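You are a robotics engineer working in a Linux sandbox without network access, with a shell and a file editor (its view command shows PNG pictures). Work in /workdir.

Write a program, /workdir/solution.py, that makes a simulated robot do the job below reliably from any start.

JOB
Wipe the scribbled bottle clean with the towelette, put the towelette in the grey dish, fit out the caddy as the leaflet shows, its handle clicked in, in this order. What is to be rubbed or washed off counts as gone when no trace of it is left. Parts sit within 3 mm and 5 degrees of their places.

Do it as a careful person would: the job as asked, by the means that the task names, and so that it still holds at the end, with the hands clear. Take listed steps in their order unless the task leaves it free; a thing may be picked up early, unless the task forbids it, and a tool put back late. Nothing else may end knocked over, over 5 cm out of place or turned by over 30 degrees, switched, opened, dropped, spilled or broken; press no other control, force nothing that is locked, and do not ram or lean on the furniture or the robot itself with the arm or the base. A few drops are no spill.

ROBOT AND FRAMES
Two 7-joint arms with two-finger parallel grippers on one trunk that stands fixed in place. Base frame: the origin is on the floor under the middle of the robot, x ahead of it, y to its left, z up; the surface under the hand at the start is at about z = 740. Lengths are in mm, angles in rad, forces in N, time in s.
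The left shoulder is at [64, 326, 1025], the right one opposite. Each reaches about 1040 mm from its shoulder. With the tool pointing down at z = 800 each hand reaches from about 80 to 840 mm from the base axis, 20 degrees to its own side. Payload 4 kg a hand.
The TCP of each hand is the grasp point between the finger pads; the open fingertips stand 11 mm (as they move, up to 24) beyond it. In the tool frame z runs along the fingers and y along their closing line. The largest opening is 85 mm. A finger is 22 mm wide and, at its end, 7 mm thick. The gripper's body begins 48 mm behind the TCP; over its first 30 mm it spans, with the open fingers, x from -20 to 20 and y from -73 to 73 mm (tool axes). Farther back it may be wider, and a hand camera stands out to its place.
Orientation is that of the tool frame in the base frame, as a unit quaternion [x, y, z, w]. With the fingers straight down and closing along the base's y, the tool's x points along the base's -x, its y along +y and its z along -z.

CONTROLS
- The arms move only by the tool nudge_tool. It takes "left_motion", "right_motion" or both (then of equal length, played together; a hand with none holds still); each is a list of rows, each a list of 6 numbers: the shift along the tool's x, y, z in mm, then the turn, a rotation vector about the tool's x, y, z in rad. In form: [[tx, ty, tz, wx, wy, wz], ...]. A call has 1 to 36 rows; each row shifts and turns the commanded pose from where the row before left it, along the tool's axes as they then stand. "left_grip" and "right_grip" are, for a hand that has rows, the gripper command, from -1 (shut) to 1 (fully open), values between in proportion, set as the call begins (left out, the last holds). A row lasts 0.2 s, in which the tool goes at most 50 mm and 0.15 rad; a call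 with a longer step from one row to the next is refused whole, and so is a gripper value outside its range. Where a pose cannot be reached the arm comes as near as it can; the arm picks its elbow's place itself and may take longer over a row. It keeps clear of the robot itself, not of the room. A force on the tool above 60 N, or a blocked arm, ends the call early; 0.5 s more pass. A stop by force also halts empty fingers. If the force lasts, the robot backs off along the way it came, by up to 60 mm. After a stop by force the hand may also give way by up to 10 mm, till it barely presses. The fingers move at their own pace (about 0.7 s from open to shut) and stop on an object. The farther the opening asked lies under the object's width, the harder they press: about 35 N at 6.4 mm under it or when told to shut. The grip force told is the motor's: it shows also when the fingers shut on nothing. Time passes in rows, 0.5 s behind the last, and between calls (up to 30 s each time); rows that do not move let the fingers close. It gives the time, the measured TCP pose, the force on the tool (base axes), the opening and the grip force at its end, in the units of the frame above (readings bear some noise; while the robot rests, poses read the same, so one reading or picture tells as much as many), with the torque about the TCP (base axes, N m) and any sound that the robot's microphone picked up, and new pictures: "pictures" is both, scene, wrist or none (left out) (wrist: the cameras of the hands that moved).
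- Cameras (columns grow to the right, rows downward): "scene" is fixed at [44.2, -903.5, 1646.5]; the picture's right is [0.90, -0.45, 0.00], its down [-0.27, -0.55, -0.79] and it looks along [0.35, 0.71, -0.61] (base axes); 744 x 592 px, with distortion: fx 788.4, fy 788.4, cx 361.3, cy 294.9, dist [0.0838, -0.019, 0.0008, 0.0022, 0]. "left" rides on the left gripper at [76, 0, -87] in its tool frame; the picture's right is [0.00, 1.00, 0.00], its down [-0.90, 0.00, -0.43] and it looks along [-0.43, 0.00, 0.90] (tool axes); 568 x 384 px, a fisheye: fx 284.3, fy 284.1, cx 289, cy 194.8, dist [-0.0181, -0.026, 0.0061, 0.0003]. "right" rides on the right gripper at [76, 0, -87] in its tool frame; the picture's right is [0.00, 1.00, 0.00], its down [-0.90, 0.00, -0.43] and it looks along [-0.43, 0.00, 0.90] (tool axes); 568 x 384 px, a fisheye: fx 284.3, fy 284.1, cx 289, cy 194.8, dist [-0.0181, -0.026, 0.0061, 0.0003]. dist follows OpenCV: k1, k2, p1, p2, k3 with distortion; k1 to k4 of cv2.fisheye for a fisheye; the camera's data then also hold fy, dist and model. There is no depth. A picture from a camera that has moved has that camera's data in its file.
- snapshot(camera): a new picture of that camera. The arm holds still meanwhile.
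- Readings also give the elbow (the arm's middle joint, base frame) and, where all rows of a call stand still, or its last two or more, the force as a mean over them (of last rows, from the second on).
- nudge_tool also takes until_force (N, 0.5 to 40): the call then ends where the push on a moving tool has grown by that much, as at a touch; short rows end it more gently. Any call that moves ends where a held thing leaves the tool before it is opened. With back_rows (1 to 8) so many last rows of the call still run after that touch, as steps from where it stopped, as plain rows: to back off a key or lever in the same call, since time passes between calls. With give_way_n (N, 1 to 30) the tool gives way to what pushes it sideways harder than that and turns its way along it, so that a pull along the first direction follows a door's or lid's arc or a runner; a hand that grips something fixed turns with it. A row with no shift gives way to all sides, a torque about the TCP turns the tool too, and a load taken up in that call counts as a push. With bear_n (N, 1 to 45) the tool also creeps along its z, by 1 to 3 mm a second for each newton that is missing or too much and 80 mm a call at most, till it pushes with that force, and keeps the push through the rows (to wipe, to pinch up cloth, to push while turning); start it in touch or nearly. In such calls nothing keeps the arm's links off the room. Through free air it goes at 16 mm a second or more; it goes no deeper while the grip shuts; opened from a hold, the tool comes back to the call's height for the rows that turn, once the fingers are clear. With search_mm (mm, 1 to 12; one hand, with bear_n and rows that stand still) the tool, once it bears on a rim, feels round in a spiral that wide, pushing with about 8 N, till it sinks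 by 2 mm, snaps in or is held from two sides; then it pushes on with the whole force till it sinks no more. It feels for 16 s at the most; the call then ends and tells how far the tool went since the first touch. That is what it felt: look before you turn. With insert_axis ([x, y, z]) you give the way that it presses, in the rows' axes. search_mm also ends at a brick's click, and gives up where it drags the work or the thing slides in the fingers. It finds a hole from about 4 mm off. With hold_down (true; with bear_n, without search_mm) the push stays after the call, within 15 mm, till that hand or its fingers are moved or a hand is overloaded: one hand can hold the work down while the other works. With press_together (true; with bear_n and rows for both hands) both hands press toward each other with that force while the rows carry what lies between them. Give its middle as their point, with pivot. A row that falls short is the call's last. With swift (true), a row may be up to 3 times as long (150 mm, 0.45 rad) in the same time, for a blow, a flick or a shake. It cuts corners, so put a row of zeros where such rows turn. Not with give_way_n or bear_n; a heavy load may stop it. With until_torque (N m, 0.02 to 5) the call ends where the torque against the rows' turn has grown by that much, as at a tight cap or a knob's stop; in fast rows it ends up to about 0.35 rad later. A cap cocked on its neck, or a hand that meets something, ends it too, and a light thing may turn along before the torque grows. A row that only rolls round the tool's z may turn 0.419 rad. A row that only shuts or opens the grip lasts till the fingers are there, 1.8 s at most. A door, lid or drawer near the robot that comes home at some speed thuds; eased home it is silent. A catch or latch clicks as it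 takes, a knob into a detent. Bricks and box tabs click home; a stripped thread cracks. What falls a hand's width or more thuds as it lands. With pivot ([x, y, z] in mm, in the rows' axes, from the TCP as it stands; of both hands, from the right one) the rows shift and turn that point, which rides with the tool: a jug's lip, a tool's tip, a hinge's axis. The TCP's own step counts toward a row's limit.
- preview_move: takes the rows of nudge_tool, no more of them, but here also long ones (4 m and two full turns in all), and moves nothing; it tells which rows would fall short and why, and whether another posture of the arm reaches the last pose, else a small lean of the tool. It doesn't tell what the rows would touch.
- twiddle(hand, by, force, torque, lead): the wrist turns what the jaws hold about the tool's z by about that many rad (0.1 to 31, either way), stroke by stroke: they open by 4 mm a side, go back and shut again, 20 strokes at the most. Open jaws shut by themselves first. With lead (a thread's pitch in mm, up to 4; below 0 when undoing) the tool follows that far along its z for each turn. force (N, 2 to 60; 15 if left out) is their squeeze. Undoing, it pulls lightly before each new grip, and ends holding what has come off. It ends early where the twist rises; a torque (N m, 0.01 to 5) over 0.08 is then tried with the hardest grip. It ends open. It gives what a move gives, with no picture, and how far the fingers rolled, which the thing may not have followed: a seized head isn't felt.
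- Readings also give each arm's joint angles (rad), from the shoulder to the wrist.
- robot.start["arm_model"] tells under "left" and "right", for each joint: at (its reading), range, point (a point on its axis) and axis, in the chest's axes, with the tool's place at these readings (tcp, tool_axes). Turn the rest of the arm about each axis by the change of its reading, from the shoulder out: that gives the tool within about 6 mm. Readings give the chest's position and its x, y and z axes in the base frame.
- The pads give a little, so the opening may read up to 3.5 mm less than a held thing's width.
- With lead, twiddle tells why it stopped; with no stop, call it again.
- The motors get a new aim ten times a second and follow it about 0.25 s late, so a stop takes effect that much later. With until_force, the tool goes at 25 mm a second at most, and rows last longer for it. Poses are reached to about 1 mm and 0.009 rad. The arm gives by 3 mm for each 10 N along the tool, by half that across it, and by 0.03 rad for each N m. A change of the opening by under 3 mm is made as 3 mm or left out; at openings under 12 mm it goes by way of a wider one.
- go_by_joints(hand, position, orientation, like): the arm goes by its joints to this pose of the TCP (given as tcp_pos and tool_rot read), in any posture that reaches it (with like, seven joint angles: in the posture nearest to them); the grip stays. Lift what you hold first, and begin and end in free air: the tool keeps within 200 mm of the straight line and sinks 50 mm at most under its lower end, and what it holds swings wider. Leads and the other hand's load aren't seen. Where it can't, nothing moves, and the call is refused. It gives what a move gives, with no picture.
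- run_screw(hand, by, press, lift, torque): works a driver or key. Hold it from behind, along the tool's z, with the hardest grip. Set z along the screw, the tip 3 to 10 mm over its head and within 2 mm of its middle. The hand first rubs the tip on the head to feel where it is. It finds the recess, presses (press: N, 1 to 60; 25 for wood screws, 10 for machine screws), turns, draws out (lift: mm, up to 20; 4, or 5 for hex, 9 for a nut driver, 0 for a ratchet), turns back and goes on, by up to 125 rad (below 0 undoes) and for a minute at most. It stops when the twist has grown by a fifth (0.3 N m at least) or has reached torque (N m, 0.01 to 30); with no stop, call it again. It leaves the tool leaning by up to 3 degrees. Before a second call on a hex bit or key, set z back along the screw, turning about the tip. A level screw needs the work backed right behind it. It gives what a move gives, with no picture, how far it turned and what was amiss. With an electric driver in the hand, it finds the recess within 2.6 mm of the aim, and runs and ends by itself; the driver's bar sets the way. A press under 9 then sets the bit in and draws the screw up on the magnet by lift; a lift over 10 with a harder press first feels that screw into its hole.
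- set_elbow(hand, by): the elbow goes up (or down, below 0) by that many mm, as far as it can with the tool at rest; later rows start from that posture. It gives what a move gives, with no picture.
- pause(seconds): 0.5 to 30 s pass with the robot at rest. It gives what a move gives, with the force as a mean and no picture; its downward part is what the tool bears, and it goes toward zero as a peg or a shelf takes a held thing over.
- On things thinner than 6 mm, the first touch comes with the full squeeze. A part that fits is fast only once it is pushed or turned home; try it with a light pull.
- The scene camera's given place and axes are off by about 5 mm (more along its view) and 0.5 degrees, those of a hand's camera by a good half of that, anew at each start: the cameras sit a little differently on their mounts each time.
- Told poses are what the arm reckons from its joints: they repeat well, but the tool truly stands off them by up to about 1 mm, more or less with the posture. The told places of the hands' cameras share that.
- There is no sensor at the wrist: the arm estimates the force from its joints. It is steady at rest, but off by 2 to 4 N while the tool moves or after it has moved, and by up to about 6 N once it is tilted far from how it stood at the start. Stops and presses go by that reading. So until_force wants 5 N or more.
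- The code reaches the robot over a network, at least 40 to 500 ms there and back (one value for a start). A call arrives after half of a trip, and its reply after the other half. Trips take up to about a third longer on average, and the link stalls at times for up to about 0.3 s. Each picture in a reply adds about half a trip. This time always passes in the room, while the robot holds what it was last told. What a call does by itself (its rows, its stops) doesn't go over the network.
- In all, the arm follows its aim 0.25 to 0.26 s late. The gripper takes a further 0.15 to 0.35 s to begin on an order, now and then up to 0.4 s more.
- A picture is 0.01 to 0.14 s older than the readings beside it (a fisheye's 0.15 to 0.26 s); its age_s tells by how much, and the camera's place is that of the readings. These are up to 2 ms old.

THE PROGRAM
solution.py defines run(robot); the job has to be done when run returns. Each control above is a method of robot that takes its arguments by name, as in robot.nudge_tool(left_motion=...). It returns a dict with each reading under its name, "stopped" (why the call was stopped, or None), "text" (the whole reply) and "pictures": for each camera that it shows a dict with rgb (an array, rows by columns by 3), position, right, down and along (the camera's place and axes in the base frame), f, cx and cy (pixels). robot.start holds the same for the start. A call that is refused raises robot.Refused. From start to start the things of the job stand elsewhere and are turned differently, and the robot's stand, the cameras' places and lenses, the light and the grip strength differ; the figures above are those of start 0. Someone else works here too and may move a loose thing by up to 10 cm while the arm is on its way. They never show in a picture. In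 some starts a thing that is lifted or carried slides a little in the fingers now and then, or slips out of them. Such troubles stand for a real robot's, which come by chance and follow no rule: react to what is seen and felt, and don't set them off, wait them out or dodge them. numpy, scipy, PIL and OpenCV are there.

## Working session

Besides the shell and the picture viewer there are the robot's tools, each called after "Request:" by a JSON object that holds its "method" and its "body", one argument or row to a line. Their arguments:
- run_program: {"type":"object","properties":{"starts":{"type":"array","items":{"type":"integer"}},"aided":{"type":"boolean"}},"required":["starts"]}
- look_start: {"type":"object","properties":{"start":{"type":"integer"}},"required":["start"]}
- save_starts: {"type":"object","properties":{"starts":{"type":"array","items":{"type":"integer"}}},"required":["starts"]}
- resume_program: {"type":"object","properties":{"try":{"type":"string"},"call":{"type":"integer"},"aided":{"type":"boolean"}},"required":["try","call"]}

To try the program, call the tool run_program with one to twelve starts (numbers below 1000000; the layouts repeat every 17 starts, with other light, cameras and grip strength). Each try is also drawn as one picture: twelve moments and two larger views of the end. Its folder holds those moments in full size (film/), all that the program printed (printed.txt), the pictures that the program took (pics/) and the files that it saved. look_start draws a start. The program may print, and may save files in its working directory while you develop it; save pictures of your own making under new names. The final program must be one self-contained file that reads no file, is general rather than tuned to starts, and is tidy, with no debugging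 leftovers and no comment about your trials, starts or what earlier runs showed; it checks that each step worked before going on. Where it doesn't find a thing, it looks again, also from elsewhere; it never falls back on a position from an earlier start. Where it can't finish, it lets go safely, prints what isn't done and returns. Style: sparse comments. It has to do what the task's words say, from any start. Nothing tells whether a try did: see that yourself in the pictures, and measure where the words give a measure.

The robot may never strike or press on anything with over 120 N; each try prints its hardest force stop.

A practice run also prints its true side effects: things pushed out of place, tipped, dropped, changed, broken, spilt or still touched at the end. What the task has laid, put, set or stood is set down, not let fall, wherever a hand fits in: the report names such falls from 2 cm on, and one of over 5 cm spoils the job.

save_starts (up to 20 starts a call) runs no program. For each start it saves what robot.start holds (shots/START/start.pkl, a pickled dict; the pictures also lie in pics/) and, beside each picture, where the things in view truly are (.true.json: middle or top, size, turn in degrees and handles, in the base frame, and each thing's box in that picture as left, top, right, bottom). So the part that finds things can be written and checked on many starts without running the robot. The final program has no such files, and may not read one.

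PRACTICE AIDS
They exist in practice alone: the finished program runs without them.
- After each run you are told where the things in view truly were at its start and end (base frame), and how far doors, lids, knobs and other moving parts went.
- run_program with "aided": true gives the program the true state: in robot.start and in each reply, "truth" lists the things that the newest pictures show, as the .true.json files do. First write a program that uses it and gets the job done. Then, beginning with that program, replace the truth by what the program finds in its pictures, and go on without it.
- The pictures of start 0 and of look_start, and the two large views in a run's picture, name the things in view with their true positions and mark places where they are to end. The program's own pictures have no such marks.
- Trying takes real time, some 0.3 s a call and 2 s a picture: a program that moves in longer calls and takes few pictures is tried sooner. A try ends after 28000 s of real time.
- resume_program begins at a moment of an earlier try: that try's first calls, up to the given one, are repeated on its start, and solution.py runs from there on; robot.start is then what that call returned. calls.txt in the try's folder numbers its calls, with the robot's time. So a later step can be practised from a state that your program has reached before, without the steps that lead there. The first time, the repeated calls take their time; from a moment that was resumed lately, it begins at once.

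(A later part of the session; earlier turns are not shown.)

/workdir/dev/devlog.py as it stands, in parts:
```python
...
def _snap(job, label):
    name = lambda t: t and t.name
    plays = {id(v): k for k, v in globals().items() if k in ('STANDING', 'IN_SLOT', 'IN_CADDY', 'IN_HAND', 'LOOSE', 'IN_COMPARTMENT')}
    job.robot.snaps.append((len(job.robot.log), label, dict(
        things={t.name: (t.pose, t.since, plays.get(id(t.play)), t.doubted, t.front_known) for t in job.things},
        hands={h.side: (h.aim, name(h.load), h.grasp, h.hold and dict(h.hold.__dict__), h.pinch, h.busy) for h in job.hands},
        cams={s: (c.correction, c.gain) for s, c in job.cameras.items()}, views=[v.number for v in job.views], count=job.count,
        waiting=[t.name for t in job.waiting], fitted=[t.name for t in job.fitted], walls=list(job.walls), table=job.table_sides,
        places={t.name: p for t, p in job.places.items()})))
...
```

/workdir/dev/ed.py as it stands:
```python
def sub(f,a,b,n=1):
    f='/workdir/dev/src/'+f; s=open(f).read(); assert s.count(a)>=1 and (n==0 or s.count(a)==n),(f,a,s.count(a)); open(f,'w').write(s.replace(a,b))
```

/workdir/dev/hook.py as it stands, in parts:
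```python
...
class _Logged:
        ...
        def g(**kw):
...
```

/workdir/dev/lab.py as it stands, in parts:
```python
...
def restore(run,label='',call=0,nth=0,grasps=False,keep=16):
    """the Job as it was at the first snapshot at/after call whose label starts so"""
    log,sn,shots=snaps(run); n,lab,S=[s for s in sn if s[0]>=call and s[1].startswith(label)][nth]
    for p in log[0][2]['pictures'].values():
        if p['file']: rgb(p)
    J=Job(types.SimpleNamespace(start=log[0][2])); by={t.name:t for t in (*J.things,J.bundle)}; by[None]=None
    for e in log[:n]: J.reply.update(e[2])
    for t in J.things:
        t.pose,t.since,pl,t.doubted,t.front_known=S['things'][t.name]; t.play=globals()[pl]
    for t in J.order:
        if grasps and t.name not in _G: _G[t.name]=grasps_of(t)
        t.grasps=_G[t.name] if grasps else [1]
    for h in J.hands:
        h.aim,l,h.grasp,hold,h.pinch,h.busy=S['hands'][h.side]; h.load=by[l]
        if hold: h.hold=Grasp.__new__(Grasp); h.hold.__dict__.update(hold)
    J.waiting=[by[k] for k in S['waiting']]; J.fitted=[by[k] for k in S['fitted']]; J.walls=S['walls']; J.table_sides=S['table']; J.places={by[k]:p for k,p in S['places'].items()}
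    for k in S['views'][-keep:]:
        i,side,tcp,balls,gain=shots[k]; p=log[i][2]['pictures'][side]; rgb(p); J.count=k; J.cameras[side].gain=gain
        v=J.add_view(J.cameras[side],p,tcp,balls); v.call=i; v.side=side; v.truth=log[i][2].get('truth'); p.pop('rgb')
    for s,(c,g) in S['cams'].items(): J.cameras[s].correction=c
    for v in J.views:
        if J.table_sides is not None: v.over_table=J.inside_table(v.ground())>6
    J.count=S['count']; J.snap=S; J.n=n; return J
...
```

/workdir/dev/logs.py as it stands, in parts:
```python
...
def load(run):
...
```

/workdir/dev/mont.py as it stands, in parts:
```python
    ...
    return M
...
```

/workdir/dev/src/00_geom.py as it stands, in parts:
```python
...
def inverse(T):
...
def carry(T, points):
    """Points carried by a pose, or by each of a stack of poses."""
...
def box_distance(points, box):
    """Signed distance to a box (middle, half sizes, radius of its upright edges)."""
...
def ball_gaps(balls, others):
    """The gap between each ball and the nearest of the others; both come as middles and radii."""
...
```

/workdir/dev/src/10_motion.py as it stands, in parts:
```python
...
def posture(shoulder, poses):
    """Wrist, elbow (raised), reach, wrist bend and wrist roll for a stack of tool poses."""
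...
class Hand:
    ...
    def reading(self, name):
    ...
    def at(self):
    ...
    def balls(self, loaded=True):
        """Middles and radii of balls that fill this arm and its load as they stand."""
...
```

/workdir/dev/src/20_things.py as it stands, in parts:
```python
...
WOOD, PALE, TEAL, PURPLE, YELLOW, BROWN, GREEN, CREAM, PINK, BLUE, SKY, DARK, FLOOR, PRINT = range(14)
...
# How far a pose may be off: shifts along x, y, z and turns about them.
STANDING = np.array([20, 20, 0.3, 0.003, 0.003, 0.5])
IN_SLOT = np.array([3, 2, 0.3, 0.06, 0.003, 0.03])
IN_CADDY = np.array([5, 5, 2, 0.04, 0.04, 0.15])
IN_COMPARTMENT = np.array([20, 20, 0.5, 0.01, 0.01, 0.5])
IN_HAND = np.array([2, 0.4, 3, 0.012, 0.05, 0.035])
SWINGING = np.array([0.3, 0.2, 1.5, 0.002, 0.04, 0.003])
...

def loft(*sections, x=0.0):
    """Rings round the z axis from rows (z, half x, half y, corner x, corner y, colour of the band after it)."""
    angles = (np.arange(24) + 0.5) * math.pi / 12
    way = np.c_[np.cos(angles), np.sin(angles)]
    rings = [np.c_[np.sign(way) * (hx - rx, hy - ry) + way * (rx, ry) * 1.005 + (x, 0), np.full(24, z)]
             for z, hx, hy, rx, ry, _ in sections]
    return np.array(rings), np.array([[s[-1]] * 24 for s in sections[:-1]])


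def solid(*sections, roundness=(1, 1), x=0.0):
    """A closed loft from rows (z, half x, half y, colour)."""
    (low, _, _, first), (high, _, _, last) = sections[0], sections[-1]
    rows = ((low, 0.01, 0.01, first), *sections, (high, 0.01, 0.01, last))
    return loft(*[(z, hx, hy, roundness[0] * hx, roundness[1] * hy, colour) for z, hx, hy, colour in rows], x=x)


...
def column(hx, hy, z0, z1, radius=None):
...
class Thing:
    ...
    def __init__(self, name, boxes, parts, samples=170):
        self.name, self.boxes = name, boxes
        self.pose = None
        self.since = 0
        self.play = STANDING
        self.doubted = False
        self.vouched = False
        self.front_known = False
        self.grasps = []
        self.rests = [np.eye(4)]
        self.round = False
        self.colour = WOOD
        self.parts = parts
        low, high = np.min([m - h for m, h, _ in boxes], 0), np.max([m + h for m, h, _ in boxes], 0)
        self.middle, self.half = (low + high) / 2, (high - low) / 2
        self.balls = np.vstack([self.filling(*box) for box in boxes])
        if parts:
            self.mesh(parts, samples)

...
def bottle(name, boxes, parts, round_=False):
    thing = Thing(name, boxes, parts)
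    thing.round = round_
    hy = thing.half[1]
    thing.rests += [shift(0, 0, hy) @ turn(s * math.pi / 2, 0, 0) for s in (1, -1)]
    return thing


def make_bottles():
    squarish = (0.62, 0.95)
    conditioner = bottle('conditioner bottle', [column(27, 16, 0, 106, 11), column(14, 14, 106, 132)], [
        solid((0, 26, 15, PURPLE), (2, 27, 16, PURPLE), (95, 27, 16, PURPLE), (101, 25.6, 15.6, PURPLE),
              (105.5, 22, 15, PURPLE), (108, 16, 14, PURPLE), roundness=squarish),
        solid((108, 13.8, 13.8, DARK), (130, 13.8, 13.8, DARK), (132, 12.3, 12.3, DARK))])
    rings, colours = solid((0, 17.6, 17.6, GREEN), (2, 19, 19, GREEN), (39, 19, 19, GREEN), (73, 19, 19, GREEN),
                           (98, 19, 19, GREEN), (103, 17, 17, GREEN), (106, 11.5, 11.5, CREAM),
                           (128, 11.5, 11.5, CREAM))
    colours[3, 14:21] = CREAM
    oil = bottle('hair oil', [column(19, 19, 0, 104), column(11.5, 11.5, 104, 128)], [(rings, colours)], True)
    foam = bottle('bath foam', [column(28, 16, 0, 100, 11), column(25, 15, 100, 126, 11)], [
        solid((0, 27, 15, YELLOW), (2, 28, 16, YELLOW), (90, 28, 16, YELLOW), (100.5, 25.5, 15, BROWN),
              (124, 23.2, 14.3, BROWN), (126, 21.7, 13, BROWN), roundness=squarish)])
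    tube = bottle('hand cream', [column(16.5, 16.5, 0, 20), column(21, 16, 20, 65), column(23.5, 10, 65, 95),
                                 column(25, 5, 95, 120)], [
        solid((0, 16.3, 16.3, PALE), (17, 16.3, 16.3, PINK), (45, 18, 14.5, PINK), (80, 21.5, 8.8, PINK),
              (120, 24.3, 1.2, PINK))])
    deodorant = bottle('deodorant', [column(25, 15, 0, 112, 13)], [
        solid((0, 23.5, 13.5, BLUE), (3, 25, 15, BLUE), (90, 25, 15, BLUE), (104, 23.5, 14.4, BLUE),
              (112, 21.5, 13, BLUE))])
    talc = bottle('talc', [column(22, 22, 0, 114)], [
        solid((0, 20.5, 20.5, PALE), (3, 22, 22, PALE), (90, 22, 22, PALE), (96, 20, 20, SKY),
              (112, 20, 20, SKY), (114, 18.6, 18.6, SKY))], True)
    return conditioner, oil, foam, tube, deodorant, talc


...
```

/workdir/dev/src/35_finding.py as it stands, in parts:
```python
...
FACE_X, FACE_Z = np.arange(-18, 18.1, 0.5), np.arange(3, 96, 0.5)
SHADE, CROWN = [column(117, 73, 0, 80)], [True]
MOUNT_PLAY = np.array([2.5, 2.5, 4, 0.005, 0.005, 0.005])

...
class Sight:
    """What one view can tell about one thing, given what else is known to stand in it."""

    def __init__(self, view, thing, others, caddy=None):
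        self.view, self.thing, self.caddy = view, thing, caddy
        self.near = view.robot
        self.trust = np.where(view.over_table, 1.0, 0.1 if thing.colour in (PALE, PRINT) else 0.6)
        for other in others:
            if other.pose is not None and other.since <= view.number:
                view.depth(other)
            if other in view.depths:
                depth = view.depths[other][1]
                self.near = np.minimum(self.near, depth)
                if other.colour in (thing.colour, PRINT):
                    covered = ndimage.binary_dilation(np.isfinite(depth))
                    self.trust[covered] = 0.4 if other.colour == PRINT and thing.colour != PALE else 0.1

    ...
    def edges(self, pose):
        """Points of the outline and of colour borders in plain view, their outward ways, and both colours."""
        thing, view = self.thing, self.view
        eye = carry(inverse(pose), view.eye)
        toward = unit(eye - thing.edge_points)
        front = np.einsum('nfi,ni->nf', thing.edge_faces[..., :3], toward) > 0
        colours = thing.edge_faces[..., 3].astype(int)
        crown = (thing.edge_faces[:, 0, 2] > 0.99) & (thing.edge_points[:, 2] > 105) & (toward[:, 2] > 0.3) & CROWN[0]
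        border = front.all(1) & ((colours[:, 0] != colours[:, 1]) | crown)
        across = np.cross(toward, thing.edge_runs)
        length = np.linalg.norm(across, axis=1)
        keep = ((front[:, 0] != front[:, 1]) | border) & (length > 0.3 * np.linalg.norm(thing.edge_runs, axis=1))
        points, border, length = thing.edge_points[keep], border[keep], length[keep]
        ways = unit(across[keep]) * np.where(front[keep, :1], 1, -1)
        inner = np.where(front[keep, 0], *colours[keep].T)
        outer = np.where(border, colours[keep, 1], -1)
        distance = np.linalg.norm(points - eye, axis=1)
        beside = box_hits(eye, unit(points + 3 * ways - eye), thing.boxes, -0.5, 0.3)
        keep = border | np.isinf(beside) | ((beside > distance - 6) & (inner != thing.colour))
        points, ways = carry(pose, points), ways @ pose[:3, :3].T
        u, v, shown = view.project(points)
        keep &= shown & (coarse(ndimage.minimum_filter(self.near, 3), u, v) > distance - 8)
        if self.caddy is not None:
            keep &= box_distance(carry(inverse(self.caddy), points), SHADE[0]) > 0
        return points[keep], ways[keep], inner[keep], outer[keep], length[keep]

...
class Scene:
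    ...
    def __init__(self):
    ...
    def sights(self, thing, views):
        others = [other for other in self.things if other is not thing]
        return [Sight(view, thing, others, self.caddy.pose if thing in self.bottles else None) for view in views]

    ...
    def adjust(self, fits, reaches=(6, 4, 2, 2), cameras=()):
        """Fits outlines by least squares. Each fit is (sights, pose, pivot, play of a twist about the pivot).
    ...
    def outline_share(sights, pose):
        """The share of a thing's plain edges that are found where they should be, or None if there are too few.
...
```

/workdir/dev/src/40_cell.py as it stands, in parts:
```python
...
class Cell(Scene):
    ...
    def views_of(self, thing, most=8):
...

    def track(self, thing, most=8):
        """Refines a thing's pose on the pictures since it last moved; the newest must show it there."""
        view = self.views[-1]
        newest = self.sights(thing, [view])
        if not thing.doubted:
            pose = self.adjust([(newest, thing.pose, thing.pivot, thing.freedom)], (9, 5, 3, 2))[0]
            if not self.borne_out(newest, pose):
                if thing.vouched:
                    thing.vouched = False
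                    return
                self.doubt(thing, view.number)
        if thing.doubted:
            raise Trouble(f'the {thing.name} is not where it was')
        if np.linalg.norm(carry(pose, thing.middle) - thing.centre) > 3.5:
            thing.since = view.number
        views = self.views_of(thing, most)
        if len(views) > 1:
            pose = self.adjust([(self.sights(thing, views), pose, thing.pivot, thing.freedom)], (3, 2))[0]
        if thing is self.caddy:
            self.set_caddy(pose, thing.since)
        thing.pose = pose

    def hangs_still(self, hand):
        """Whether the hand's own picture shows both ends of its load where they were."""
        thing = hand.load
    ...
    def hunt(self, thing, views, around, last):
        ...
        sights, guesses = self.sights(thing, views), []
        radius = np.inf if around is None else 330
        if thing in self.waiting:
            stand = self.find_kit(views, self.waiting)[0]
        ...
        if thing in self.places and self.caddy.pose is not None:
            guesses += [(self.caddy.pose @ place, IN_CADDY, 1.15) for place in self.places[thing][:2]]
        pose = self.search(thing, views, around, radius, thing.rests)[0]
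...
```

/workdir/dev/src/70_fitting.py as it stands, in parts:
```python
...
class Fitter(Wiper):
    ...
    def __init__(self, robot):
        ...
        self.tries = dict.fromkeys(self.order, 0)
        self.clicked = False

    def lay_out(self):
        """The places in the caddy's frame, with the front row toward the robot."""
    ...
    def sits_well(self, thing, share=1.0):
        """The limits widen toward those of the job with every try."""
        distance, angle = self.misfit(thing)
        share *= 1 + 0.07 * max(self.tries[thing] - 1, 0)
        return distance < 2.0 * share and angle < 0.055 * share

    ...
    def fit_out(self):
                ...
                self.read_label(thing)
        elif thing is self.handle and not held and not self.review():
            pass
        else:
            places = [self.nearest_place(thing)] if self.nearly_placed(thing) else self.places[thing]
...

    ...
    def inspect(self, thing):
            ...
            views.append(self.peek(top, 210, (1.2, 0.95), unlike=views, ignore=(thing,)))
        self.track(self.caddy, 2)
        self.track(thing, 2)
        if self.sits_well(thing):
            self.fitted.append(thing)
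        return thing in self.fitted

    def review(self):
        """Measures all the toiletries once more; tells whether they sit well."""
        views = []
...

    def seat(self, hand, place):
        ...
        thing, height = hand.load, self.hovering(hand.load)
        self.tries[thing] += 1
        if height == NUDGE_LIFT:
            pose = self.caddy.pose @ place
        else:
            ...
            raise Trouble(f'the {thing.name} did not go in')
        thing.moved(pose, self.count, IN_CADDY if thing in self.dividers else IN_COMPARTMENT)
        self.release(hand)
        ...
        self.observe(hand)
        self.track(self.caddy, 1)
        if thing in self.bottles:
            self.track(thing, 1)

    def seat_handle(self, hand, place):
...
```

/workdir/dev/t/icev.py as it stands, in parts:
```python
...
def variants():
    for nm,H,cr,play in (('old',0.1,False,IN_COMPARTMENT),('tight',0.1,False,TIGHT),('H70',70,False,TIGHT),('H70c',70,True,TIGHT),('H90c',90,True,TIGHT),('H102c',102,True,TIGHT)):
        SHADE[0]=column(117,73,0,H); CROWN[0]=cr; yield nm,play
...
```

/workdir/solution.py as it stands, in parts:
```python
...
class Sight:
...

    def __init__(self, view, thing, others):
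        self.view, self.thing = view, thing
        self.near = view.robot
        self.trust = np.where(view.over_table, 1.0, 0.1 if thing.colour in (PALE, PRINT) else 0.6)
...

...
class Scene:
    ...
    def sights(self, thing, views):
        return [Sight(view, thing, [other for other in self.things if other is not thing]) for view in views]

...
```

View /tmp/a.png

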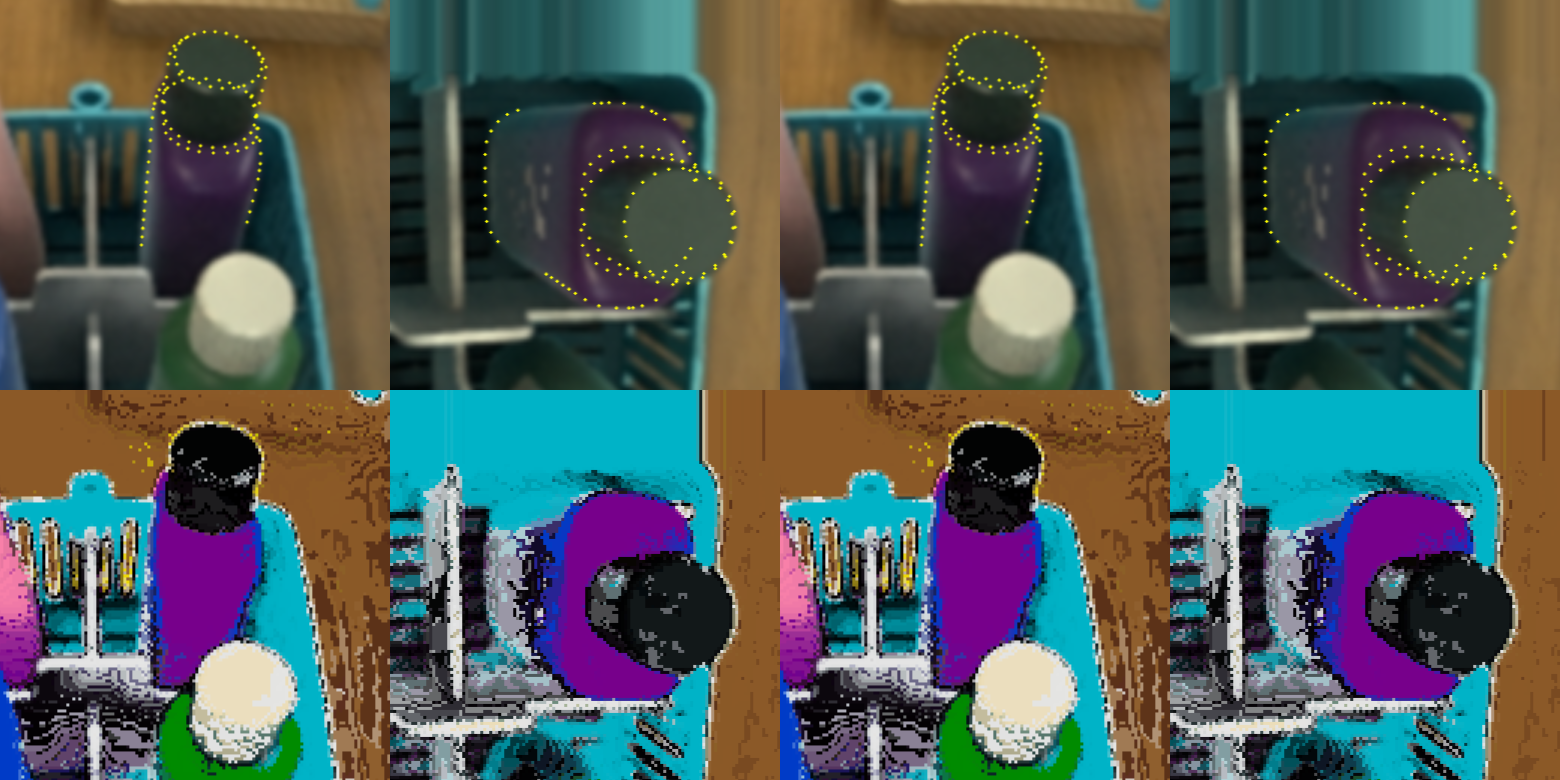

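```bash
cd /workdir/dev; python3 - <<'E'
from ed import sub
sub('20_things.py','''def loft(*sections, x=0.0):''','''def loft(*sections, x=0.0, power=2.0):''')
sub('20_things.py','''    way = np.c_[np.cos(angles), np.sin(angles)]
''','''    way = np.c_[np.cos(angles), np.sin(angles)]
    way = np.sign(way) * np.abs(way) ** (2 / power)
''')
sub('20_things.py','''def solid(*sections, roundness=(1, 1), x=0.0):''','''def solid(*sections, roundness=(1, 1), **shape):''')
sub('20_things.py','''for z, hx, hy, colour in rows], x=x)''','''for z, hx, hy, colour in rows], **shape)''')
sub('20_things.py','''    squarish = (0.62, 0.95)
''','')
sub('20_things.py','''(101, 25.6, 15.6, PURPLE),
              (105.5, 22, 15, PURPLE), (108, 16, 14, PURPLE), roundness=squarish),
        solid((108, 13.8, 13.8, DARK), (130, 13.8, 13.8, DARK), (132, 12.3, 12.3, DARK))])''','''(101, 25.8, 15.7, PURPLE),
              (105.5, 22.2, 15, PURPLE), (108, 16, 14, PURPLE), power=3.4),
        solid((108, 13.7, 13.7, DARK), (130, 13.7, 13.7, DARK), (132, 12.6, 12.6, DARK))])''')
sub('20_things.py','''(100.5, 25.5, 15, BROWN),
              (124, 23.2, 14.3, BROWN), (126, 21.7, 13, BROWN), roundness=squarish)])''','''(100.5, 24.8, 13.8, BROWN),
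              (124, 22.7, 13.7, BROWN), (126, 21.7, 13, BROWN), power=3)])''')
sub('20_things.py','''(112, 21.5, 13, BLUE))])''','''(112, 21.5, 13, BLUE), power=2.4)])''')
sub('35_finding.py','''        crown = (thing.edge_faces[:, 0, 2] > 0.99) & (thing.edge_points[:, 2] > 105) & (toward[:, 2] > 0.3) & CROWN[0]
''','''        crown = (thing.edge_points[:, 2] > 2 * thing.half[2] - 0.1) & (toward[:, 2] > 0.3) & (self.caddy is not None) & CROWN[0]
''')
E
sed -i "s/('old',0.1,False,IN_COMPARTMENT),('tight',0.1,False,TIGHT),('H70',70,False,TIGHT),/('old',0.1,False,TIGHT),('H0c',0.1,True,TIGHT),/" t/icev.py
(python3 t/shape.py; python3 t/shape2.py cond bath deod hand | grep -v "ring[0-9]*\.[1-46-9]" > /tmp/sh.txt) & python3 t/icev.py; wait; cat /tmp/sh.txt
```

```text
bath foam insp n 28 old 0.7/1.2 1.1/3.3 | H0c 0.7/1.2 0.8/1.9 | H70c 0.7/1.2 0.7/1.6 | H90c 0.7/1.2 0.7/1.6 | H102c 0.8/1.2 0.7/1.8
bath foam own  n 39 old 1.3/5.4 3.9/17.6 | H0c 1.0/4.2 3.2/16.5 | H70c 1.0/4.6 3.2/16.5 | H90c 1.1/5.0 3.2/16.3 | H102c 1.0/5.0 2.9/14.8
bath foam rev  n 20 old 0.8/1.5 2.6/10.8 | H0c 0.8/1.4 0.9/2.0 | H70c 0.8/1.4 0.9/2.0 | H90c 0.8/1.4 0.9/1.8 | H102c 0.8/1.4 0.8/2.0
condition insp n 34 old 0.9/1.5 1.1/3.1 | H0c 0.9/1.4 1.0/2.6 | H70c 0.9/1.4 1.1/2.6 | H90c 0.9/1.3 1.2/2.6 | H102c 0.9/1.3 1.9/5.4
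condition own  n 42 old 1.6/4.2 2.0/5.5 | H0c 1.6/4.2 2.3/5.6 | H70c 1.4/3.6 2.2/4.7 | H90c 1.4/3.6 2.2/4.5 | H102c 1.5/4.0 3.8/8.4
condition rev  n 20 old 0.8/1.7 0.9/2.0 | H0c 0.8/1.6 1.0/2.3 | H70c 0.8/1.5 0.8/1.7 | H90c 0.8/1.5 0.9/2.1 | H102c 0.9/1.5 1.1/1.7
deodorant insp n 51 old 0.8/1.5 0.9/1.9 | H0c 0.8/1.5 0.7/2.2 | H70c 0.7/1.5 0.8/2.6 | H90c 0.7/1.5 0.8/2.7 | H102c 0.8/1.5 0.9/3.1
deodorant own  n 79 old 0.8/1.8 1.0/2.9 | H0c 0.6/1.3 0.8/2.3 | H70c 0.6/1.3 0.8/2.2 | H90c 0.6/1.4 0.8/2.0 | H102c 0.6/1.4 0.9/2.5
deodorant rev  n 20 old 0.8/1.2 0.9/2.0 | H0c 0.7/1.2 0.8/2.0 | H70c 0.7/1.2 0.8/1.7 | H90c 0.7/1.2 0.8/1.5 | H102c 0.7/1.2 0.8/1.6
hair oil  insp n  9 old 0.6/0.9 0.0/0.0 | H0c 0.6/1.0 0.0/0.0 | H70c 0.6/1.0 0.0/0.0 | H90c 0.6/1.0 0.0/0.0 | H102c 0.5/1.0 0.0/0.0
hair oil  own  n 10 old 0.8/1.1 0.0/0.0 | H0c 0.7/0.9 0.0/0.0 | H70c 0.7/0.9 0.0/0.0 | H90c 0.7/0.9 0.0/0.0 | H102c 0.7/0.9 0.0/0.0
hair oil  rev  n 20 old 0.6/1.0 0.0/0.0 | H0c 0.6/0.9 0.0/0.0 | H70c 0.6/1.0 0.0/0.0 | H90c 0.6/0.9 0.0/0.0 | H102c 0.6/0.9 0.0/0.0
hand crea insp n 16 old 0.9/1.5 1.3/3.2 | H0c 0.9/1.4 0.7/1.3 | H70c 1.0/1.7 0.6/1.2 | H90c 0.9/1.5 0.5/0.9 | H102c 0.8/1.6 0.4/0.9
hand crea own  n 24 old 1.6/3.6 1.5/3.0 | H0c 1.2/3.0 0.8/3.4 | H70c 2.5/7.2 0.8/2.5 | H90c 1.9/6.7 0.7/2.9 | H102c 2.0/6.9 0.5/1.4
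hand crea rev  n 20 old 0.9/1.3 0.9/2.0 | H0c 1.0/1.4 0.6/1.5 | H70c 1.0/1.6 0.6/1.6 | H90c 1.1/1.8 0.6/1.3 | H102c 1.2/1.8 0.5/1.1
talc      insp n 11 old 0.6/1.2 0.0/0.0 | H0c 0.7/1.2 0.0/0.0 | H70c 0.6/1.1 0.0/0.0 | H90c 0.6/1.1 0.0/0.0 | H102c 0.6/1.0 0.0/0.0
talc      own  n 12 old 0.7/1.1 0.0/0.0 | H0c 0.7/1.1 0.0/0.0 | H70c 0.7/1.1 0.0/0.0 | H90c 0.8/1.1 0.0/0.0 | H102c 0.7/1.2 0.0/0.0
talc      rev  n 20 old 0.5/1.1 0.0/0.0 | H0c 0.6/1.3 0.0/0.0 | H70c 0.6/1.3 0.0/0.0 | H90c 0.6/1.2 0.0/0.0 | H102c 0.6/1.3 0.0/0.0
conditioner bottle table 1439
  angle           5    15    25    35    45    55    65    75    85
  ring2.0      -0.8     .  -0.7  -1.0  -1.7  -1.5  -1.7  -1.7     . 200 nz -0.1
  ring108.0     0.0     .  -0.0     .  -0.1  -0.1     .  -0.4   1.9 160 nz -0.3
  ring132.0    -0.2     .  -0.1     .  -0.1  -0.5     .  -0.3  -0.4 60 nz 0.6
  crown132.0    0.3     .   0.3     .   0.4   0.3     .   0.3   0.0 166 nz -0.4
  side0-40        .  -0.8     .  -0.3  -0.5  -1.6     .  -1.6     . 158 nz 0.0
  side40-90       .  -0.6     .  -0.4  -0.3  -0.6     .  -0.9     . 192 nz 0.0
  side90-108   -0.2  -0.4  -0.1  -0.2  -0.2  -0.1  -0.1  -0.2   0.0 329 nz 0.1
  side108-140     .   0.1     .   0.1   0.0  -0.0     .  -0.2  -0.0 174 nz 0.0
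conditioner bottle caddy 29244
  angle           5    15    25    35    45    55    65    75    85
  ring80.5        .   0.1     .   0.1  -0.0   0.2     .   0.1     . 605 nz 0.0
  ring95.0      0.4     .   0.3   0.4   0.3   0.3   0.3   0.4   0.2 1772 nz 0.1
  ring96.5        .   0.4     .   0.2   0.1   0.2     .   0.3     . 701 nz 0.1
  ring99.5        .   0.4     .   0.2   0.3   0.2     .   0.2     . 696 nz 0.1
  ring101.0     0.5     .   0.4   0.4   0.4   0.3   0.2   0.1   0.3 3169 nz 0.2
  ring105.5     0.4     .   0.4   0.1   0.1   0.8   0.9   0.6   1.0 1128 nz 0.4
  ring108.0    -0.3     .  -0.3     .  -0.3  -0.3  -0.1  -0.2  -0.1 4405 nz -0.3
  ring130.0     0.0     .  -0.1     .  -0.1  -0.0     .   0.0  -0.0 3713 nz 0.2
  ring131.0       .   0.0     .   0.1     .   0.2   0.1   0.1   0.1 321 nz 0.5
  ring132.0     0.0     .   0.0     .   0.0   0.0     .   0.0  -0.1 1427 nz 0.6
  crown132.0    0.2     .   0.4     .   0.5   0.3     .   0.2   0.1 6449 nz -0.1
  side40-90       .  -0.1     .  -0.3  -0.2     .     .     .     . 140 nz 0.0
  side90-108      .   0.4     .     .   0.2   0.2  -0.1   0.2     . 206 nz 0.5
  side108-140     .   0.1     .   0.2     .  -0.2  -0.1  -0.3   0.2 93 nz -0.0
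hand cream table 2979
  angle           5    15    25    35    45    55    65    75    85
  ring-0.0      0.2     .   0.2     .   0.0   0.1     .   0.0  -0.3 370 nz -0.3
  ring17.0     -0.6     .  -0.3     .  -0.7  -0.8     .  -0.6  -0.8 425 nz -0.3
  ring120.0    -0.2  -0.2  -0.2     .     .  -0.1     .     .     . 374 nz 0.5
  crown120.0    0.1   0.0  -0.0     .     .  -0.0     .     .     . 474 nz -0.3
  side0-40        .  -0.0     .  -0.1  -0.2  -0.1  -0.1   0.5   0.5 339 nz -0.0
  side40-90    -0.2  -0.2  -0.1   0.1  -0.1   0.2   0.5   0.6   0.7 696 nz -0.0
  side90-108    0.3  -0.1   0.1   0.2  -0.3     .     .     .     . 184 nz -0.0
  side108-140   0.3  -0.3     .     .     .     .     .     .     . 117 nz -0.0
hand cream caddy 16128
  angle           5    15    25    35    45    55    65    75    85
  ring80.0     -0.3  -0.1  -0.0   0.1     .   0.3   0.4     .   0.4 950 nz 0.1
  ring100.0     0.1   0.1  -0.1     .  -0.2     .     .   0.1     . 555 nz 0.1
  ring120.0     0.1   0.1   0.1     .     .   0.1     .     .     . 4085 nz 0.3
  crown120.0    0.3   0.1   0.0     .     .   0.0     .     .     . 6856 nz -0.1
bath foam table 1752
  angle           5    15    25    35    45    55    65    75    85
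  ring2.0      -1.0     .  -0.9  -0.8  -0.5  -0.3  -0.3  -0.6     . 203 nz -0.2
  ring100.5    -0.1     .  -0.0  -0.1  -0.1  -0.3  -0.3  -0.5  -0.5 263 nz -0.3
  ring124.0    -0.6     .  -0.8  -0.3   0.2   0.1   0.2   0.3   0.4 159 nz 0.2
  ring126.0    -0.2     .  -0.2  -0.2  -0.3  -0.1  -0.0     .   0.1 142 nz 0.7
  crown126.0    0.3     .   0.2   0.1   0.2   0.3   0.7     .   0.7 194 nz -0.3
  side0-40        .  -0.2  -0.4  -0.3  -0.0  -0.1  -0.1   0.3     . 290 nz -0.0
  side40-90       .  -0.2   0.0  -0.1  -0.0     .  -0.0     .     . 271 nz -0.0
  side90-108   -0.2   0.4   0.1   0.1     .   0.2   0.1   0.2     . 110 nz 0.1
  side108-140     .  -0.2   0.1   0.3     .     .   0.1     .     . 120 nz 0.1
bath foam caddy 18906
  angle           5    15    25    35    45    55    65    75    85
  ring90.0     -0.2     .  -0.2  -0.2  -0.0  -0.0   0.2   0.6     . 877 nz 0.1
  ring100.5    -0.3     .  -0.3  -0.3  -0.4  -0.4  -0.4  -0.4  -0.5 3821 nz -0.3
  ring124.0    -0.4     .  -0.4  -0.3  -0.2  -0.1   0.0   0.1   0.1 2613 nz 0.2
  ring125.0       .  -0.3  -0.3     .  -0.3  -0.3  -0.1   0.2     . 407 nz 0.4
  ring126.0    -0.2     .  -0.2  -0.2  -0.1  -0.1   0.0     .   0.1 2170 nz 0.6
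  crown126.0    0.1     .   0.1   0.1   0.2   0.4   0.5     .   0.5 5404 nz -0.2
  side40-90       .  -0.5  -0.6  -0.1  -0.3     .     .     .     . 66 nz -0.0
  side90-108      .   0.2   0.1   0.8   1.6   1.7     .     .     . 65 nz 0.3
deodorant table 3097
  angle           5    15    25    35    45    55    65    75    85
  ring3.0      -0.8  -0.7     .  -0.9  -0.9  -1.0  -0.9  -1.0  -0.8 495 nz -0.2
  ring112.0    -0.8  -0.7     .  -0.5  -0.3  -0.1     .  -0.0  -0.1 442 nz 0.5
  crown112.0   -0.1  -0.1     .  -0.0   0.1   0.2     .   0.2   0.2 476 nz -0.3
  side0-40        .  -0.4  -0.4  -0.3  -0.0  -0.4  -0.7  -0.5  -0.1 406 nz -0.0
  side40-90       .  -0.2  -0.3  -0.2     .  -0.4  -0.5  -0.5     . 687 nz 0.0
  side90-108   -0.0  -0.0   0.0  -0.2  -0.4  -0.2  -0.0  -0.2  -0.2 519 nz 0.1
  side108-140     .  -0.6  -0.5  -0.2     .   0.1   0.2   0.2     . 72 nz 0.2
deodorant caddy 16795
  angle           5    15    25    35    45    55    65    75    85
  ring90.0      0.3   0.2     .   0.3   0.2  -0.0   0.1   0.1   0.2 697 nz 0.0
  ring97.0        .   0.2   0.3   0.3     .   0.1   0.1   0.1     . 702 nz 0.1
  ring104.0    -0.1  -0.2     .  -0.0   0.0  -0.1   0.0  -0.1  -0.1 1633 nz 0.1
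  ring106.0       .  -0.5  -0.2  -0.1     .  -0.1   0.1   0.0     . 683 nz 0.2
  ring110.0       .  -0.6  -0.3  -0.1     .   0.0   0.1   0.2     . 682 nz 0.2
  ring112.0    -0.5  -0.4     .  -0.2  -0.1   0.2     .   0.3   0.2 4068 nz 0.4
  crown112.0   -0.4  -0.3     .  -0.1   0.0   0.4     .   0.4   0.3 5608 nz -0.2
```

```bash
cd /workdir/dev; python3 - <<'E'
from ed import sub
sub('35_finding.py','''    def __init__(self, view, thing, others, caddy=None):
        self.view, self.thing, self.caddy = view, thing, caddy
''','''    def __init__(self, view, thing, others):
        self.view, self.thing = view, thing
''')
sub('35_finding.py','''        crown = (thing.edge_points[:, 2] > 2 * thing.half[2] - 0.1) & (toward[:, 2] > 0.3) & (self.caddy is not None) & CROWN[0]
''','''        crown = (thing.edge_points[:, 2] > thing.crown) & (toward[:, 2] > 0.3)
''')
sub('35_finding.py','''        if self.caddy is not None:
            keep &= box_distance(carry(inverse(self.caddy), points), SHADE[0]) > 0
''','')
sub('35_finding.py','''        others = [other for other in self.things if other is not thing]
        return [Sight(view, thing, others, self.caddy.pose if thing in self.bottles else None) for view in views]''',
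'''        return [Sight(view, thing, [other for other in self.things if other is not thing]) for view in views]''')
sub('35_finding.py','''SHADE, CROWN = [column(117, 73, 0, 80)], [True]
''','')
sub('35_finding.py','''"""Points of the outline and of colour borders in plain view, their outward ways, and both colours."""''','''"""Points of the outline, of colour borders and of a top's rim, their outward ways, and both colours."""''')
sub('20_things.py','''        self.round = False
''','''        self.round = False
        self.crown = np.inf
''')
sub('20_things.py','''    thing.round = round_
''','''    thing.round, thing.crown = round_, 2 * thing.half[2] - 0.1
''')
sub('20_things.py','''IN_COMPARTMENT = np.array([20, 20, 0.5, 0.01, 0.01, 0.5])
''','')
sub('20_things.py','STANDING = np.array([20, 20, 0.3, 0.003, 0.003, 0.5])','STANDING = np.array([20, 20, 0.2, 0.0012, 0.0012, 0.5])')
sub('40_cell.py','''    def track(self, thing, most=8):
        """Refines a thing's pose on the pictures since it last moved; the newest must show it there."""
        view = self.views[-1]
        newest = self.sights(thing, [view])
''','''    def track(self, thing, most=8, fresh=1):
        """Refines a thing's pose on the pictures since it last moved; the fresh ones must show it there."""
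        view = self.views[-fresh]
        newest = self.sights(thing, self.views[-fresh:])
''')
sub('40_cell.py','''        if np.linalg.norm(carry(pose, thing.middle) - thing.centre) > 3.5:
            thing.since = view.number
        views = self.views_of(thing, most)
        if len(views) > 1:
            pose = self.adjust([(self.sights(thing, views), pose, thing.pivot, thing.freedom)], (3, 2))[0]
''','''        views = self.views_of(thing, most)
        if len(views) > fresh:
            joint = self.adjust([(self.sights(thing, views), thing.pose, thing.pivot, thing.freedom)], (4, 3, 2))[0]
            shares = [self.outline_share(newest, T) or 0 for T in (pose, joint)]
            if shares[0] - shares[1] > 0.25 and np.linalg.norm(carry(pose, thing.middle) - thing.centre) > 2.5:
                thing.since = view.number
            else:
                pose = joint
''')
sub('40_cell.py','''            guesses += [(self.caddy.pose @ place, IN_CADDY, 1.15) for place in self.places[thing][:2]]''',
'''            play = STANDING if thing in self.bottles else IN_CADDY
            guesses += [(self.caddy.pose @ place, play, 1.15) for place in self.places[thing][:2]]''')
sub('70_fitting.py','IN_CADDY if thing in self.dividers else IN_COMPARTMENT','IN_CADDY if thing in self.dividers else STANDING')
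sub('70_fitting.py','''        self.track(self.caddy, 1)
        if thing in self.bottles:
            self.track(thing, 1)
''','''        self.track(self.caddy, 1)
''')
sub('70_fitting.py','''        self.track(self.caddy, 2)
        self.track(thing, 2)
''','''        self.track(self.caddy, 2, 2)
        self.track(thing, 2, 2)
''')
sub('70_fitting.py','''        self.track(self.caddy, 2)
        for thing in self.bottles:
            self.track(thing, 2)
            if not self.sits_well(thing, 1.15):
                self.fitted.remove(thing)
        return all(thing in self.fitted for thing in self.bottles)
''','''        self.track(self.caddy, 2, 2)
        for thing in self.bottles:
            self.track(thing, 2, 2)
            if not self.sits_well(thing, 1.1):
                self.fitted.remove(thing)
        self.reviewed = True
''')
sub('70_fitting.py','''"""Measures all the toiletries once more; tells whether they sit well."""''','''"""Measures all the toiletries once more, and reopens those that no longer sit well."""''')
sub('70_fitting.py','''        elif thing is self.handle and not held and not self.review():
            pass
''','''        elif thing is self.handle and not held and not self.reviewed:
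            self.review()
''')
sub('70_fitting.py','''        self.clicked = False

''','''        self.reviewed = self.clicked = False

''')
sub('70_fitting.py','''        self.tries[thing] += 1
        if height''','''        self.tries[thing] += 1
        self.reviewed = False
        if height''')
sub('70_fitting.py','share *= 1 + 0.07 * max(self.tries[thing] - 1, 0)','share *= 1 + 0.06 * np.clip(self.tries[thing] - 1, 0, 6)')
E
sed -i "s/, 'IN_COMPARTMENT')/)/" devlog.py; sed -i "s/t.play=globals()\[pl\]/t.play=globals().get(pl,STANDING)/" lab.py
sed -n '/^\[39[0-9]\] plan handle/,$p' ../runs/014_start7/out.txt | head -40; grep -n -B12 -A12 "on the other arm" ../runs/014_start6/out.txt | cut -c1-200
```

```text
[393] plan handle -> (goal left <seat c0.0 w17> [514 103 792] None)
[393] take left handle <seat c0.0 w17>
 [395] track handle -> [661 455 816] y-94 t1 ERR [-1.2 -0.1 0.5] -0.2 t0
 [398] close_on left <seat c0.0 w17> -> 17.6 41.2 [0.4 0.2 -1.2]
[400] seat_handle left
 [402] track caddy -> [514 103 775] y83 t0 ERR [-0.8 -0.2 0.2] 0.4 t0
 [402] check_grasp left -> [515 105 895] y-97 t2 ERR [-4.5 2 -0.2] 0.0 t4 slid [-0.6 0.2 -0.7] [0 1.7 0.3]
Trying again: no camera gets a view of the place
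[406] recover 
[406] plan handle -> (goal left <seat c0.0 w17> [514 103 792] None)
[406] seat_handle left
 [408] track caddy -> [514 103 775] y83 t0 ERR [-0.6 -0.2 0.3] 0.4 t0
 [408] check_grasp left -> [514 104 894] y-96 t1 ERR [-4.6 2.5 0.2] -0.3 t4 slid [-0.5 0.4 -0.9] [0.1 1.9 0.1]
Trying again: no camera gets a view of the place
[412] recover 
[412] plan handle -> (goal left <seat c0.0 w17> [514 103 792] None)
[412] seat_handle left
 [414] track caddy -> [514 103 775] y83 t0 ERR [-0.5 -0.1 0.4] 0.4 t0
 [414] check_grasp left -> [515 104 894] y-97 t1 ERR [-4.3 2.6 0.2] 0.2 t4 slid [-0.4 0.4 -1.2] [0.1 2.2 0.1]
Trying again: no camera gets a view of the place
[417] recover 
[417] plan handle -> (goal left <seat c0.0 w17> [515 103 792] None)
[417] seat_handle left
 [419] track caddy -> [514 103 775] y83 t0 ERR [-0.6 -0.2 0.4] 0.4 t0
 [419] check_grasp left -> [514 102 894] y-97 t0 ERR [-4.8 1.5 0.2] -0.5 t5 slid [-0.6 0.1 -0.5] [-0 1.6 0.4]
Trying again: no camera gets a view of the place
[422] recover 
[422] plan handle -> (goal left <seat c0.0 w17> [514 103 792] None)
[422] seat_handle left
 [424] track caddy -> [514 103 775] y83 t0 ERR [-0.6 -0.1 0.4] 0.4 t0
 [424] check_grasp left -> [515 103 895] y-97 t0 ERR [-4.3 1.8 0.2] -0.5 t4 slid [-0.6 0.1 -0.6] [-0 1.8 0.4]
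Trying again: no camera gets a view of the place
[427] recover 
[427] plan handle -> (goal left <seat c0.0 w17> [514 103 792] None)
[427] seat_handle left
 [429] track caddy -> [515 103 776] y83 t0 ERR [-0.5 -0.3 0.5] 0.4 t0
 [429] check_grasp left -> [515 103 895] y-96 t0 ERR [-4 2.1 0 ] -0.4 t4 slid [-0.5 0.2 -1 ] [0 2 0.3]
Trying again: no camera gets a view of the place
[433] recover 
[433] plan handle -> (goal left <seat c0.0 w17> [515 103 793] None)
121-[203] inspect bath foam -> True
122-[207] plan hand cream -> (goal right <seat c0.2 w15> [553 132 744] None)
123-[207] take right hand cream <seat c0.2 w15>
124- [209] track hand cream -> [590 -323 800] y-106 t0 ERR [0.3 -2 0.3] -0.5 t0
125- [212] close_on right <seat c0.2 w15> -> 13.2 35.7 [0.5 -1.1 0.2]
126-[214] seat right
127- [217] track caddy -> [579 51 775] y-98 t0 ERR [1 -1.9 -0.1] 0.1 t0
128-  [217] side_view right
129- [217] check_grasp right -> [555 131 913] y-98 t0 ERR [0.7 -3 2.1] 0.1 t1 slid [-0.1 -0 0.4] [0 -0 -0]
130- [223] lower right -> 2.72
131- [227] track caddy -> [579 52 775] y-98 t0 ERR [1.2 -0.8 -0 ] 0.1 t0
132- [227] track hand cream -> [556 134 804] y-98 t0 ERR [1.5 -1 -0.2] -0.3 t0 misfit 1.5 0.6
133:[227] inspect hand cream RAISED the right hand was stopped: stopped in row 6 (right hand): the arm was blocked (hand on the other arm); the commanded pose is now the measured one
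134:Trying again: the right hand was stopped: stopped in row 6 (right hand): the arm was blocked (hand on the other arm); the commanded pose is now the measured one
135-[228] recover 
136- [234] track caddy -> [579 52 775] y-98 t0 ERR [0.5 -0.6 -0.1] 0.2 t0
137- [234] track hand cream -> [555 135 804] y-97 t0 ERR [0.9 -0.1 0.3] 0.7 t0 misfit 2.3 0.5
138-[229] inspect hand cream -> False
139-[234] plan hand cream -> (goal left <seat c0.0 w14> [554 133 744] None)
140-[234] take left hand cream <seat c0.0 w14>
141- [236] track hand cream -> [555 134 805] y-96 t0 ERR [0.8 -0.8 0.8] 1.8 t0 misfit 1.9 1.6
142- [239] close_on left <seat c0.0 w14> -> 11.6 36.2 [-0.7 -2.5 1.6]
143-[241] seat left
144- [245] lower left -> 0.64
145- [249] track caddy -> [578 51 775] y-98 t0 ERR [0.1 -2 -0.2] -0.2 t0
146- [249] track hand cream -> [554 131 804] y-99 t1 ERR [-0 -1.9 0.1] -0.1 t0 misfit 0.5 1.0
```

```bash
cd /workdir/dev; cat > /tmp/b.py <<'E'
import sys; sys.path.insert(0,"/workdir/dev")
from lab import *
log=load('014_start6')
for i in range(222,231):
    n,kw,r,note=log[i]
    print(i,note[:16],[(k,len(v)) for k,v in kw.items() if 'motion' in k],r['left_tcp_pos'],r['left_elbow'],r['right_tcp_pos'],r['right_elbow'],r['right_wrist_force'],r['stopped'])
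J=restore('014_start6','recover',228,keep=1)
for h in J.hands: print(h.side,h.at.round(2), posture(h.shoulder,h.at[None])[:2],h.reading('joint angles'))
a,b=J.right.balls(),J.left.balls(); g=ball_gaps(a,b); k=g.argmin(); print(g.min(),k,len(g),a[0][k],a[1][k],carry(inverse(J.right.at),a[0][k])); g=ball_gaps(b,a);k=g.argmin(); print(k,b[0][k],b[1][k],carry(inverse(J.left.at),b[0][k]))
print(log[227][2]['text'][:900])
E
python3 /tmp/b.py; ls ../runs/014_start6/
```

```text
222 seat  [('right_motion', 1)] [456.9, 93.1, 941.9] [207.1, 164.8, 1383.0] [555.2, 131.7, 862.4] [318.7, -114.9, 1277.0] [1.1, -1.6, -0.3] None
223 lower  [('right_motion', 2)] [456.9, 93.1, 941.9] [207.1, 164.8, 1383.0] [555.6, 132.2, 858.4] [321.2, -114.8, 1274.9] [0.7, -1.7, 1.3] stopped in row 2 (right hand): the force on the tool changed by as much as was asked; the commanded pose now lies on the row's line, as far along as the tool got
224 seat  [('right_motion', 1)] [456.9, 93.1, 941.9] [207.1, 164.8, 1383.0] [554.5, 131.5, 858.7] [320.0, -115.0, 1276.0] [0.9, -1.0, 0.4] None
225 seat  [('right_motion', 4)] [456.4, 89.4, 949.9] [202.9, 164.0, 1384.0] [552.9, 117.7, 915.0] [305.0, -130.9, 1303.0] [2.8, 2.3, -14.2] None
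226 seat  [('right_motion', 1)] [456.4, 89.5, 949.8] [202.9, 164.0, 1384.0] [553.0, 117.7, 915.1] [303.9, -130.9, 1304.0] [3.0, 2.4, -14.3] None
227 inspect hand cre [('right_motion', 21)] [456.8, 88.4, 950.5] [204.2, 161.0, 1382.0] [548.6, 114.0, 916.6] [320.0, -117.9, 1277.9] [0.5, -0.8, 1.2] stopped in row 6 (right hand): the arm was blocked (hand on the other arm); the commanded pose is now the measured one
228 recover  [('right_motion', 4)] [457.7, 90.5, 950.8] [203.0, 164.9, 1384.0] [550.9, 104.6, 978.3] [323.1, -124.9, 1281.8] [0.8, 0.0, 1.3] None
229 inspect hand cre [('right_motion', 19)] [457.6, 90.4, 950.8] [203.0, 164.9, 1384.0] [429.2, -459.0, 1070.8] [145.1, -335.1, 1437.3] [0.0, -0.4, -1.0] None
230 inspect hand cre [('left_motion', 21)] [552.5, 152.3, 977.6] [241.2, 301.9, 1404.1] [429.3, -458.8, 1070.8] [145.1, -335.1, 1437.3] [0.3, -0.1, -0.3] None
left [[ -0.11   0.46   0.88 456.8 ]
 [  0.99  -0.01   0.13  88.4 ]
 [  0.07   0.89  -0.45 950.5 ]
 [  0.     0.     0.     1.  ]] (array([[ 183.52,   47.47, 1089.89]]), array([[ 144.38,  136.97, 1388.84]])) [0.892, 0.56, -0.349, 2.292, 1.681, 1.23, 2.021]
right [[  0.15   0.99  -0.03 548.6 ]
 [  0.98  -0.15   0.11 114.  ]
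 [  0.11  -0.05  -0.99 916.6 ]
 [  0.     0.     0.     1.  ]] (array([[ 558.71,   79.5 , 1224.01]]), array([[ 319.28, -116.96, 1278.66]])) [0.7, 0.923, 0.04, 0.82, -0.141, 1.356, 0.773]
4.623747384322698 45 81 [491.42 111.12 987.69] 8.5 [ -4.   -59.55 -69.06]
2 [483.65  96.46 988.68] 3.5 [ 7.5  46.15  7.58]
time_s: 472.9
left_tcp_pos: [456.8, 88.4, 950.5]
left_tool_rot: [0.58, 0.624, 0.41, 0.327]
left_wrist_force: [1.7, 0.4, 1.8]
left_torque: [-0.12, 0.38, -0.1]
left_opening: 85.3
left_finger_force: 0.0
left_joint angles: [0.892, 0.56, -0.349, 2.292, 1.681, 1.23, 2.021]
left_elbow: [204.2, 161.0, 1382.0]
right_tcp_pos: [548.6, 114.0, 916.6]
right_tool_rot: [0.757, 0.651, 0.024, -0.053]
right_wrist_force: [0.5, -0.8, 1.2]
right_torque: [0.05, -0.09, -0.06]
right_opening: 28.8
right_finger_force: 0.0
right_joint angles: [0.7, 0.923, 0.04, 0.82, -0.141, 1.356, 0.773]
right_elbow: [320.0, -117.9, 1277.9]
right joints allow a turn about the tool's z of: [4.189, -2.443]
chest position: [-0.2, 0.0, 1024.7]
chest axes: [[1.0, -0.0002, 0.0], [0.0002, 1.0, 0.0001], [0.0, -0.0001, 1.0]]
stops so far: 1
stopped in row 6 (right hand): the arm was blocked (hand on the other arm); the commanded pose is no
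calls.txt
film
film.png
log.pkl
out.txt
pics
printed.txt
snaps.pkl
solution.py
```

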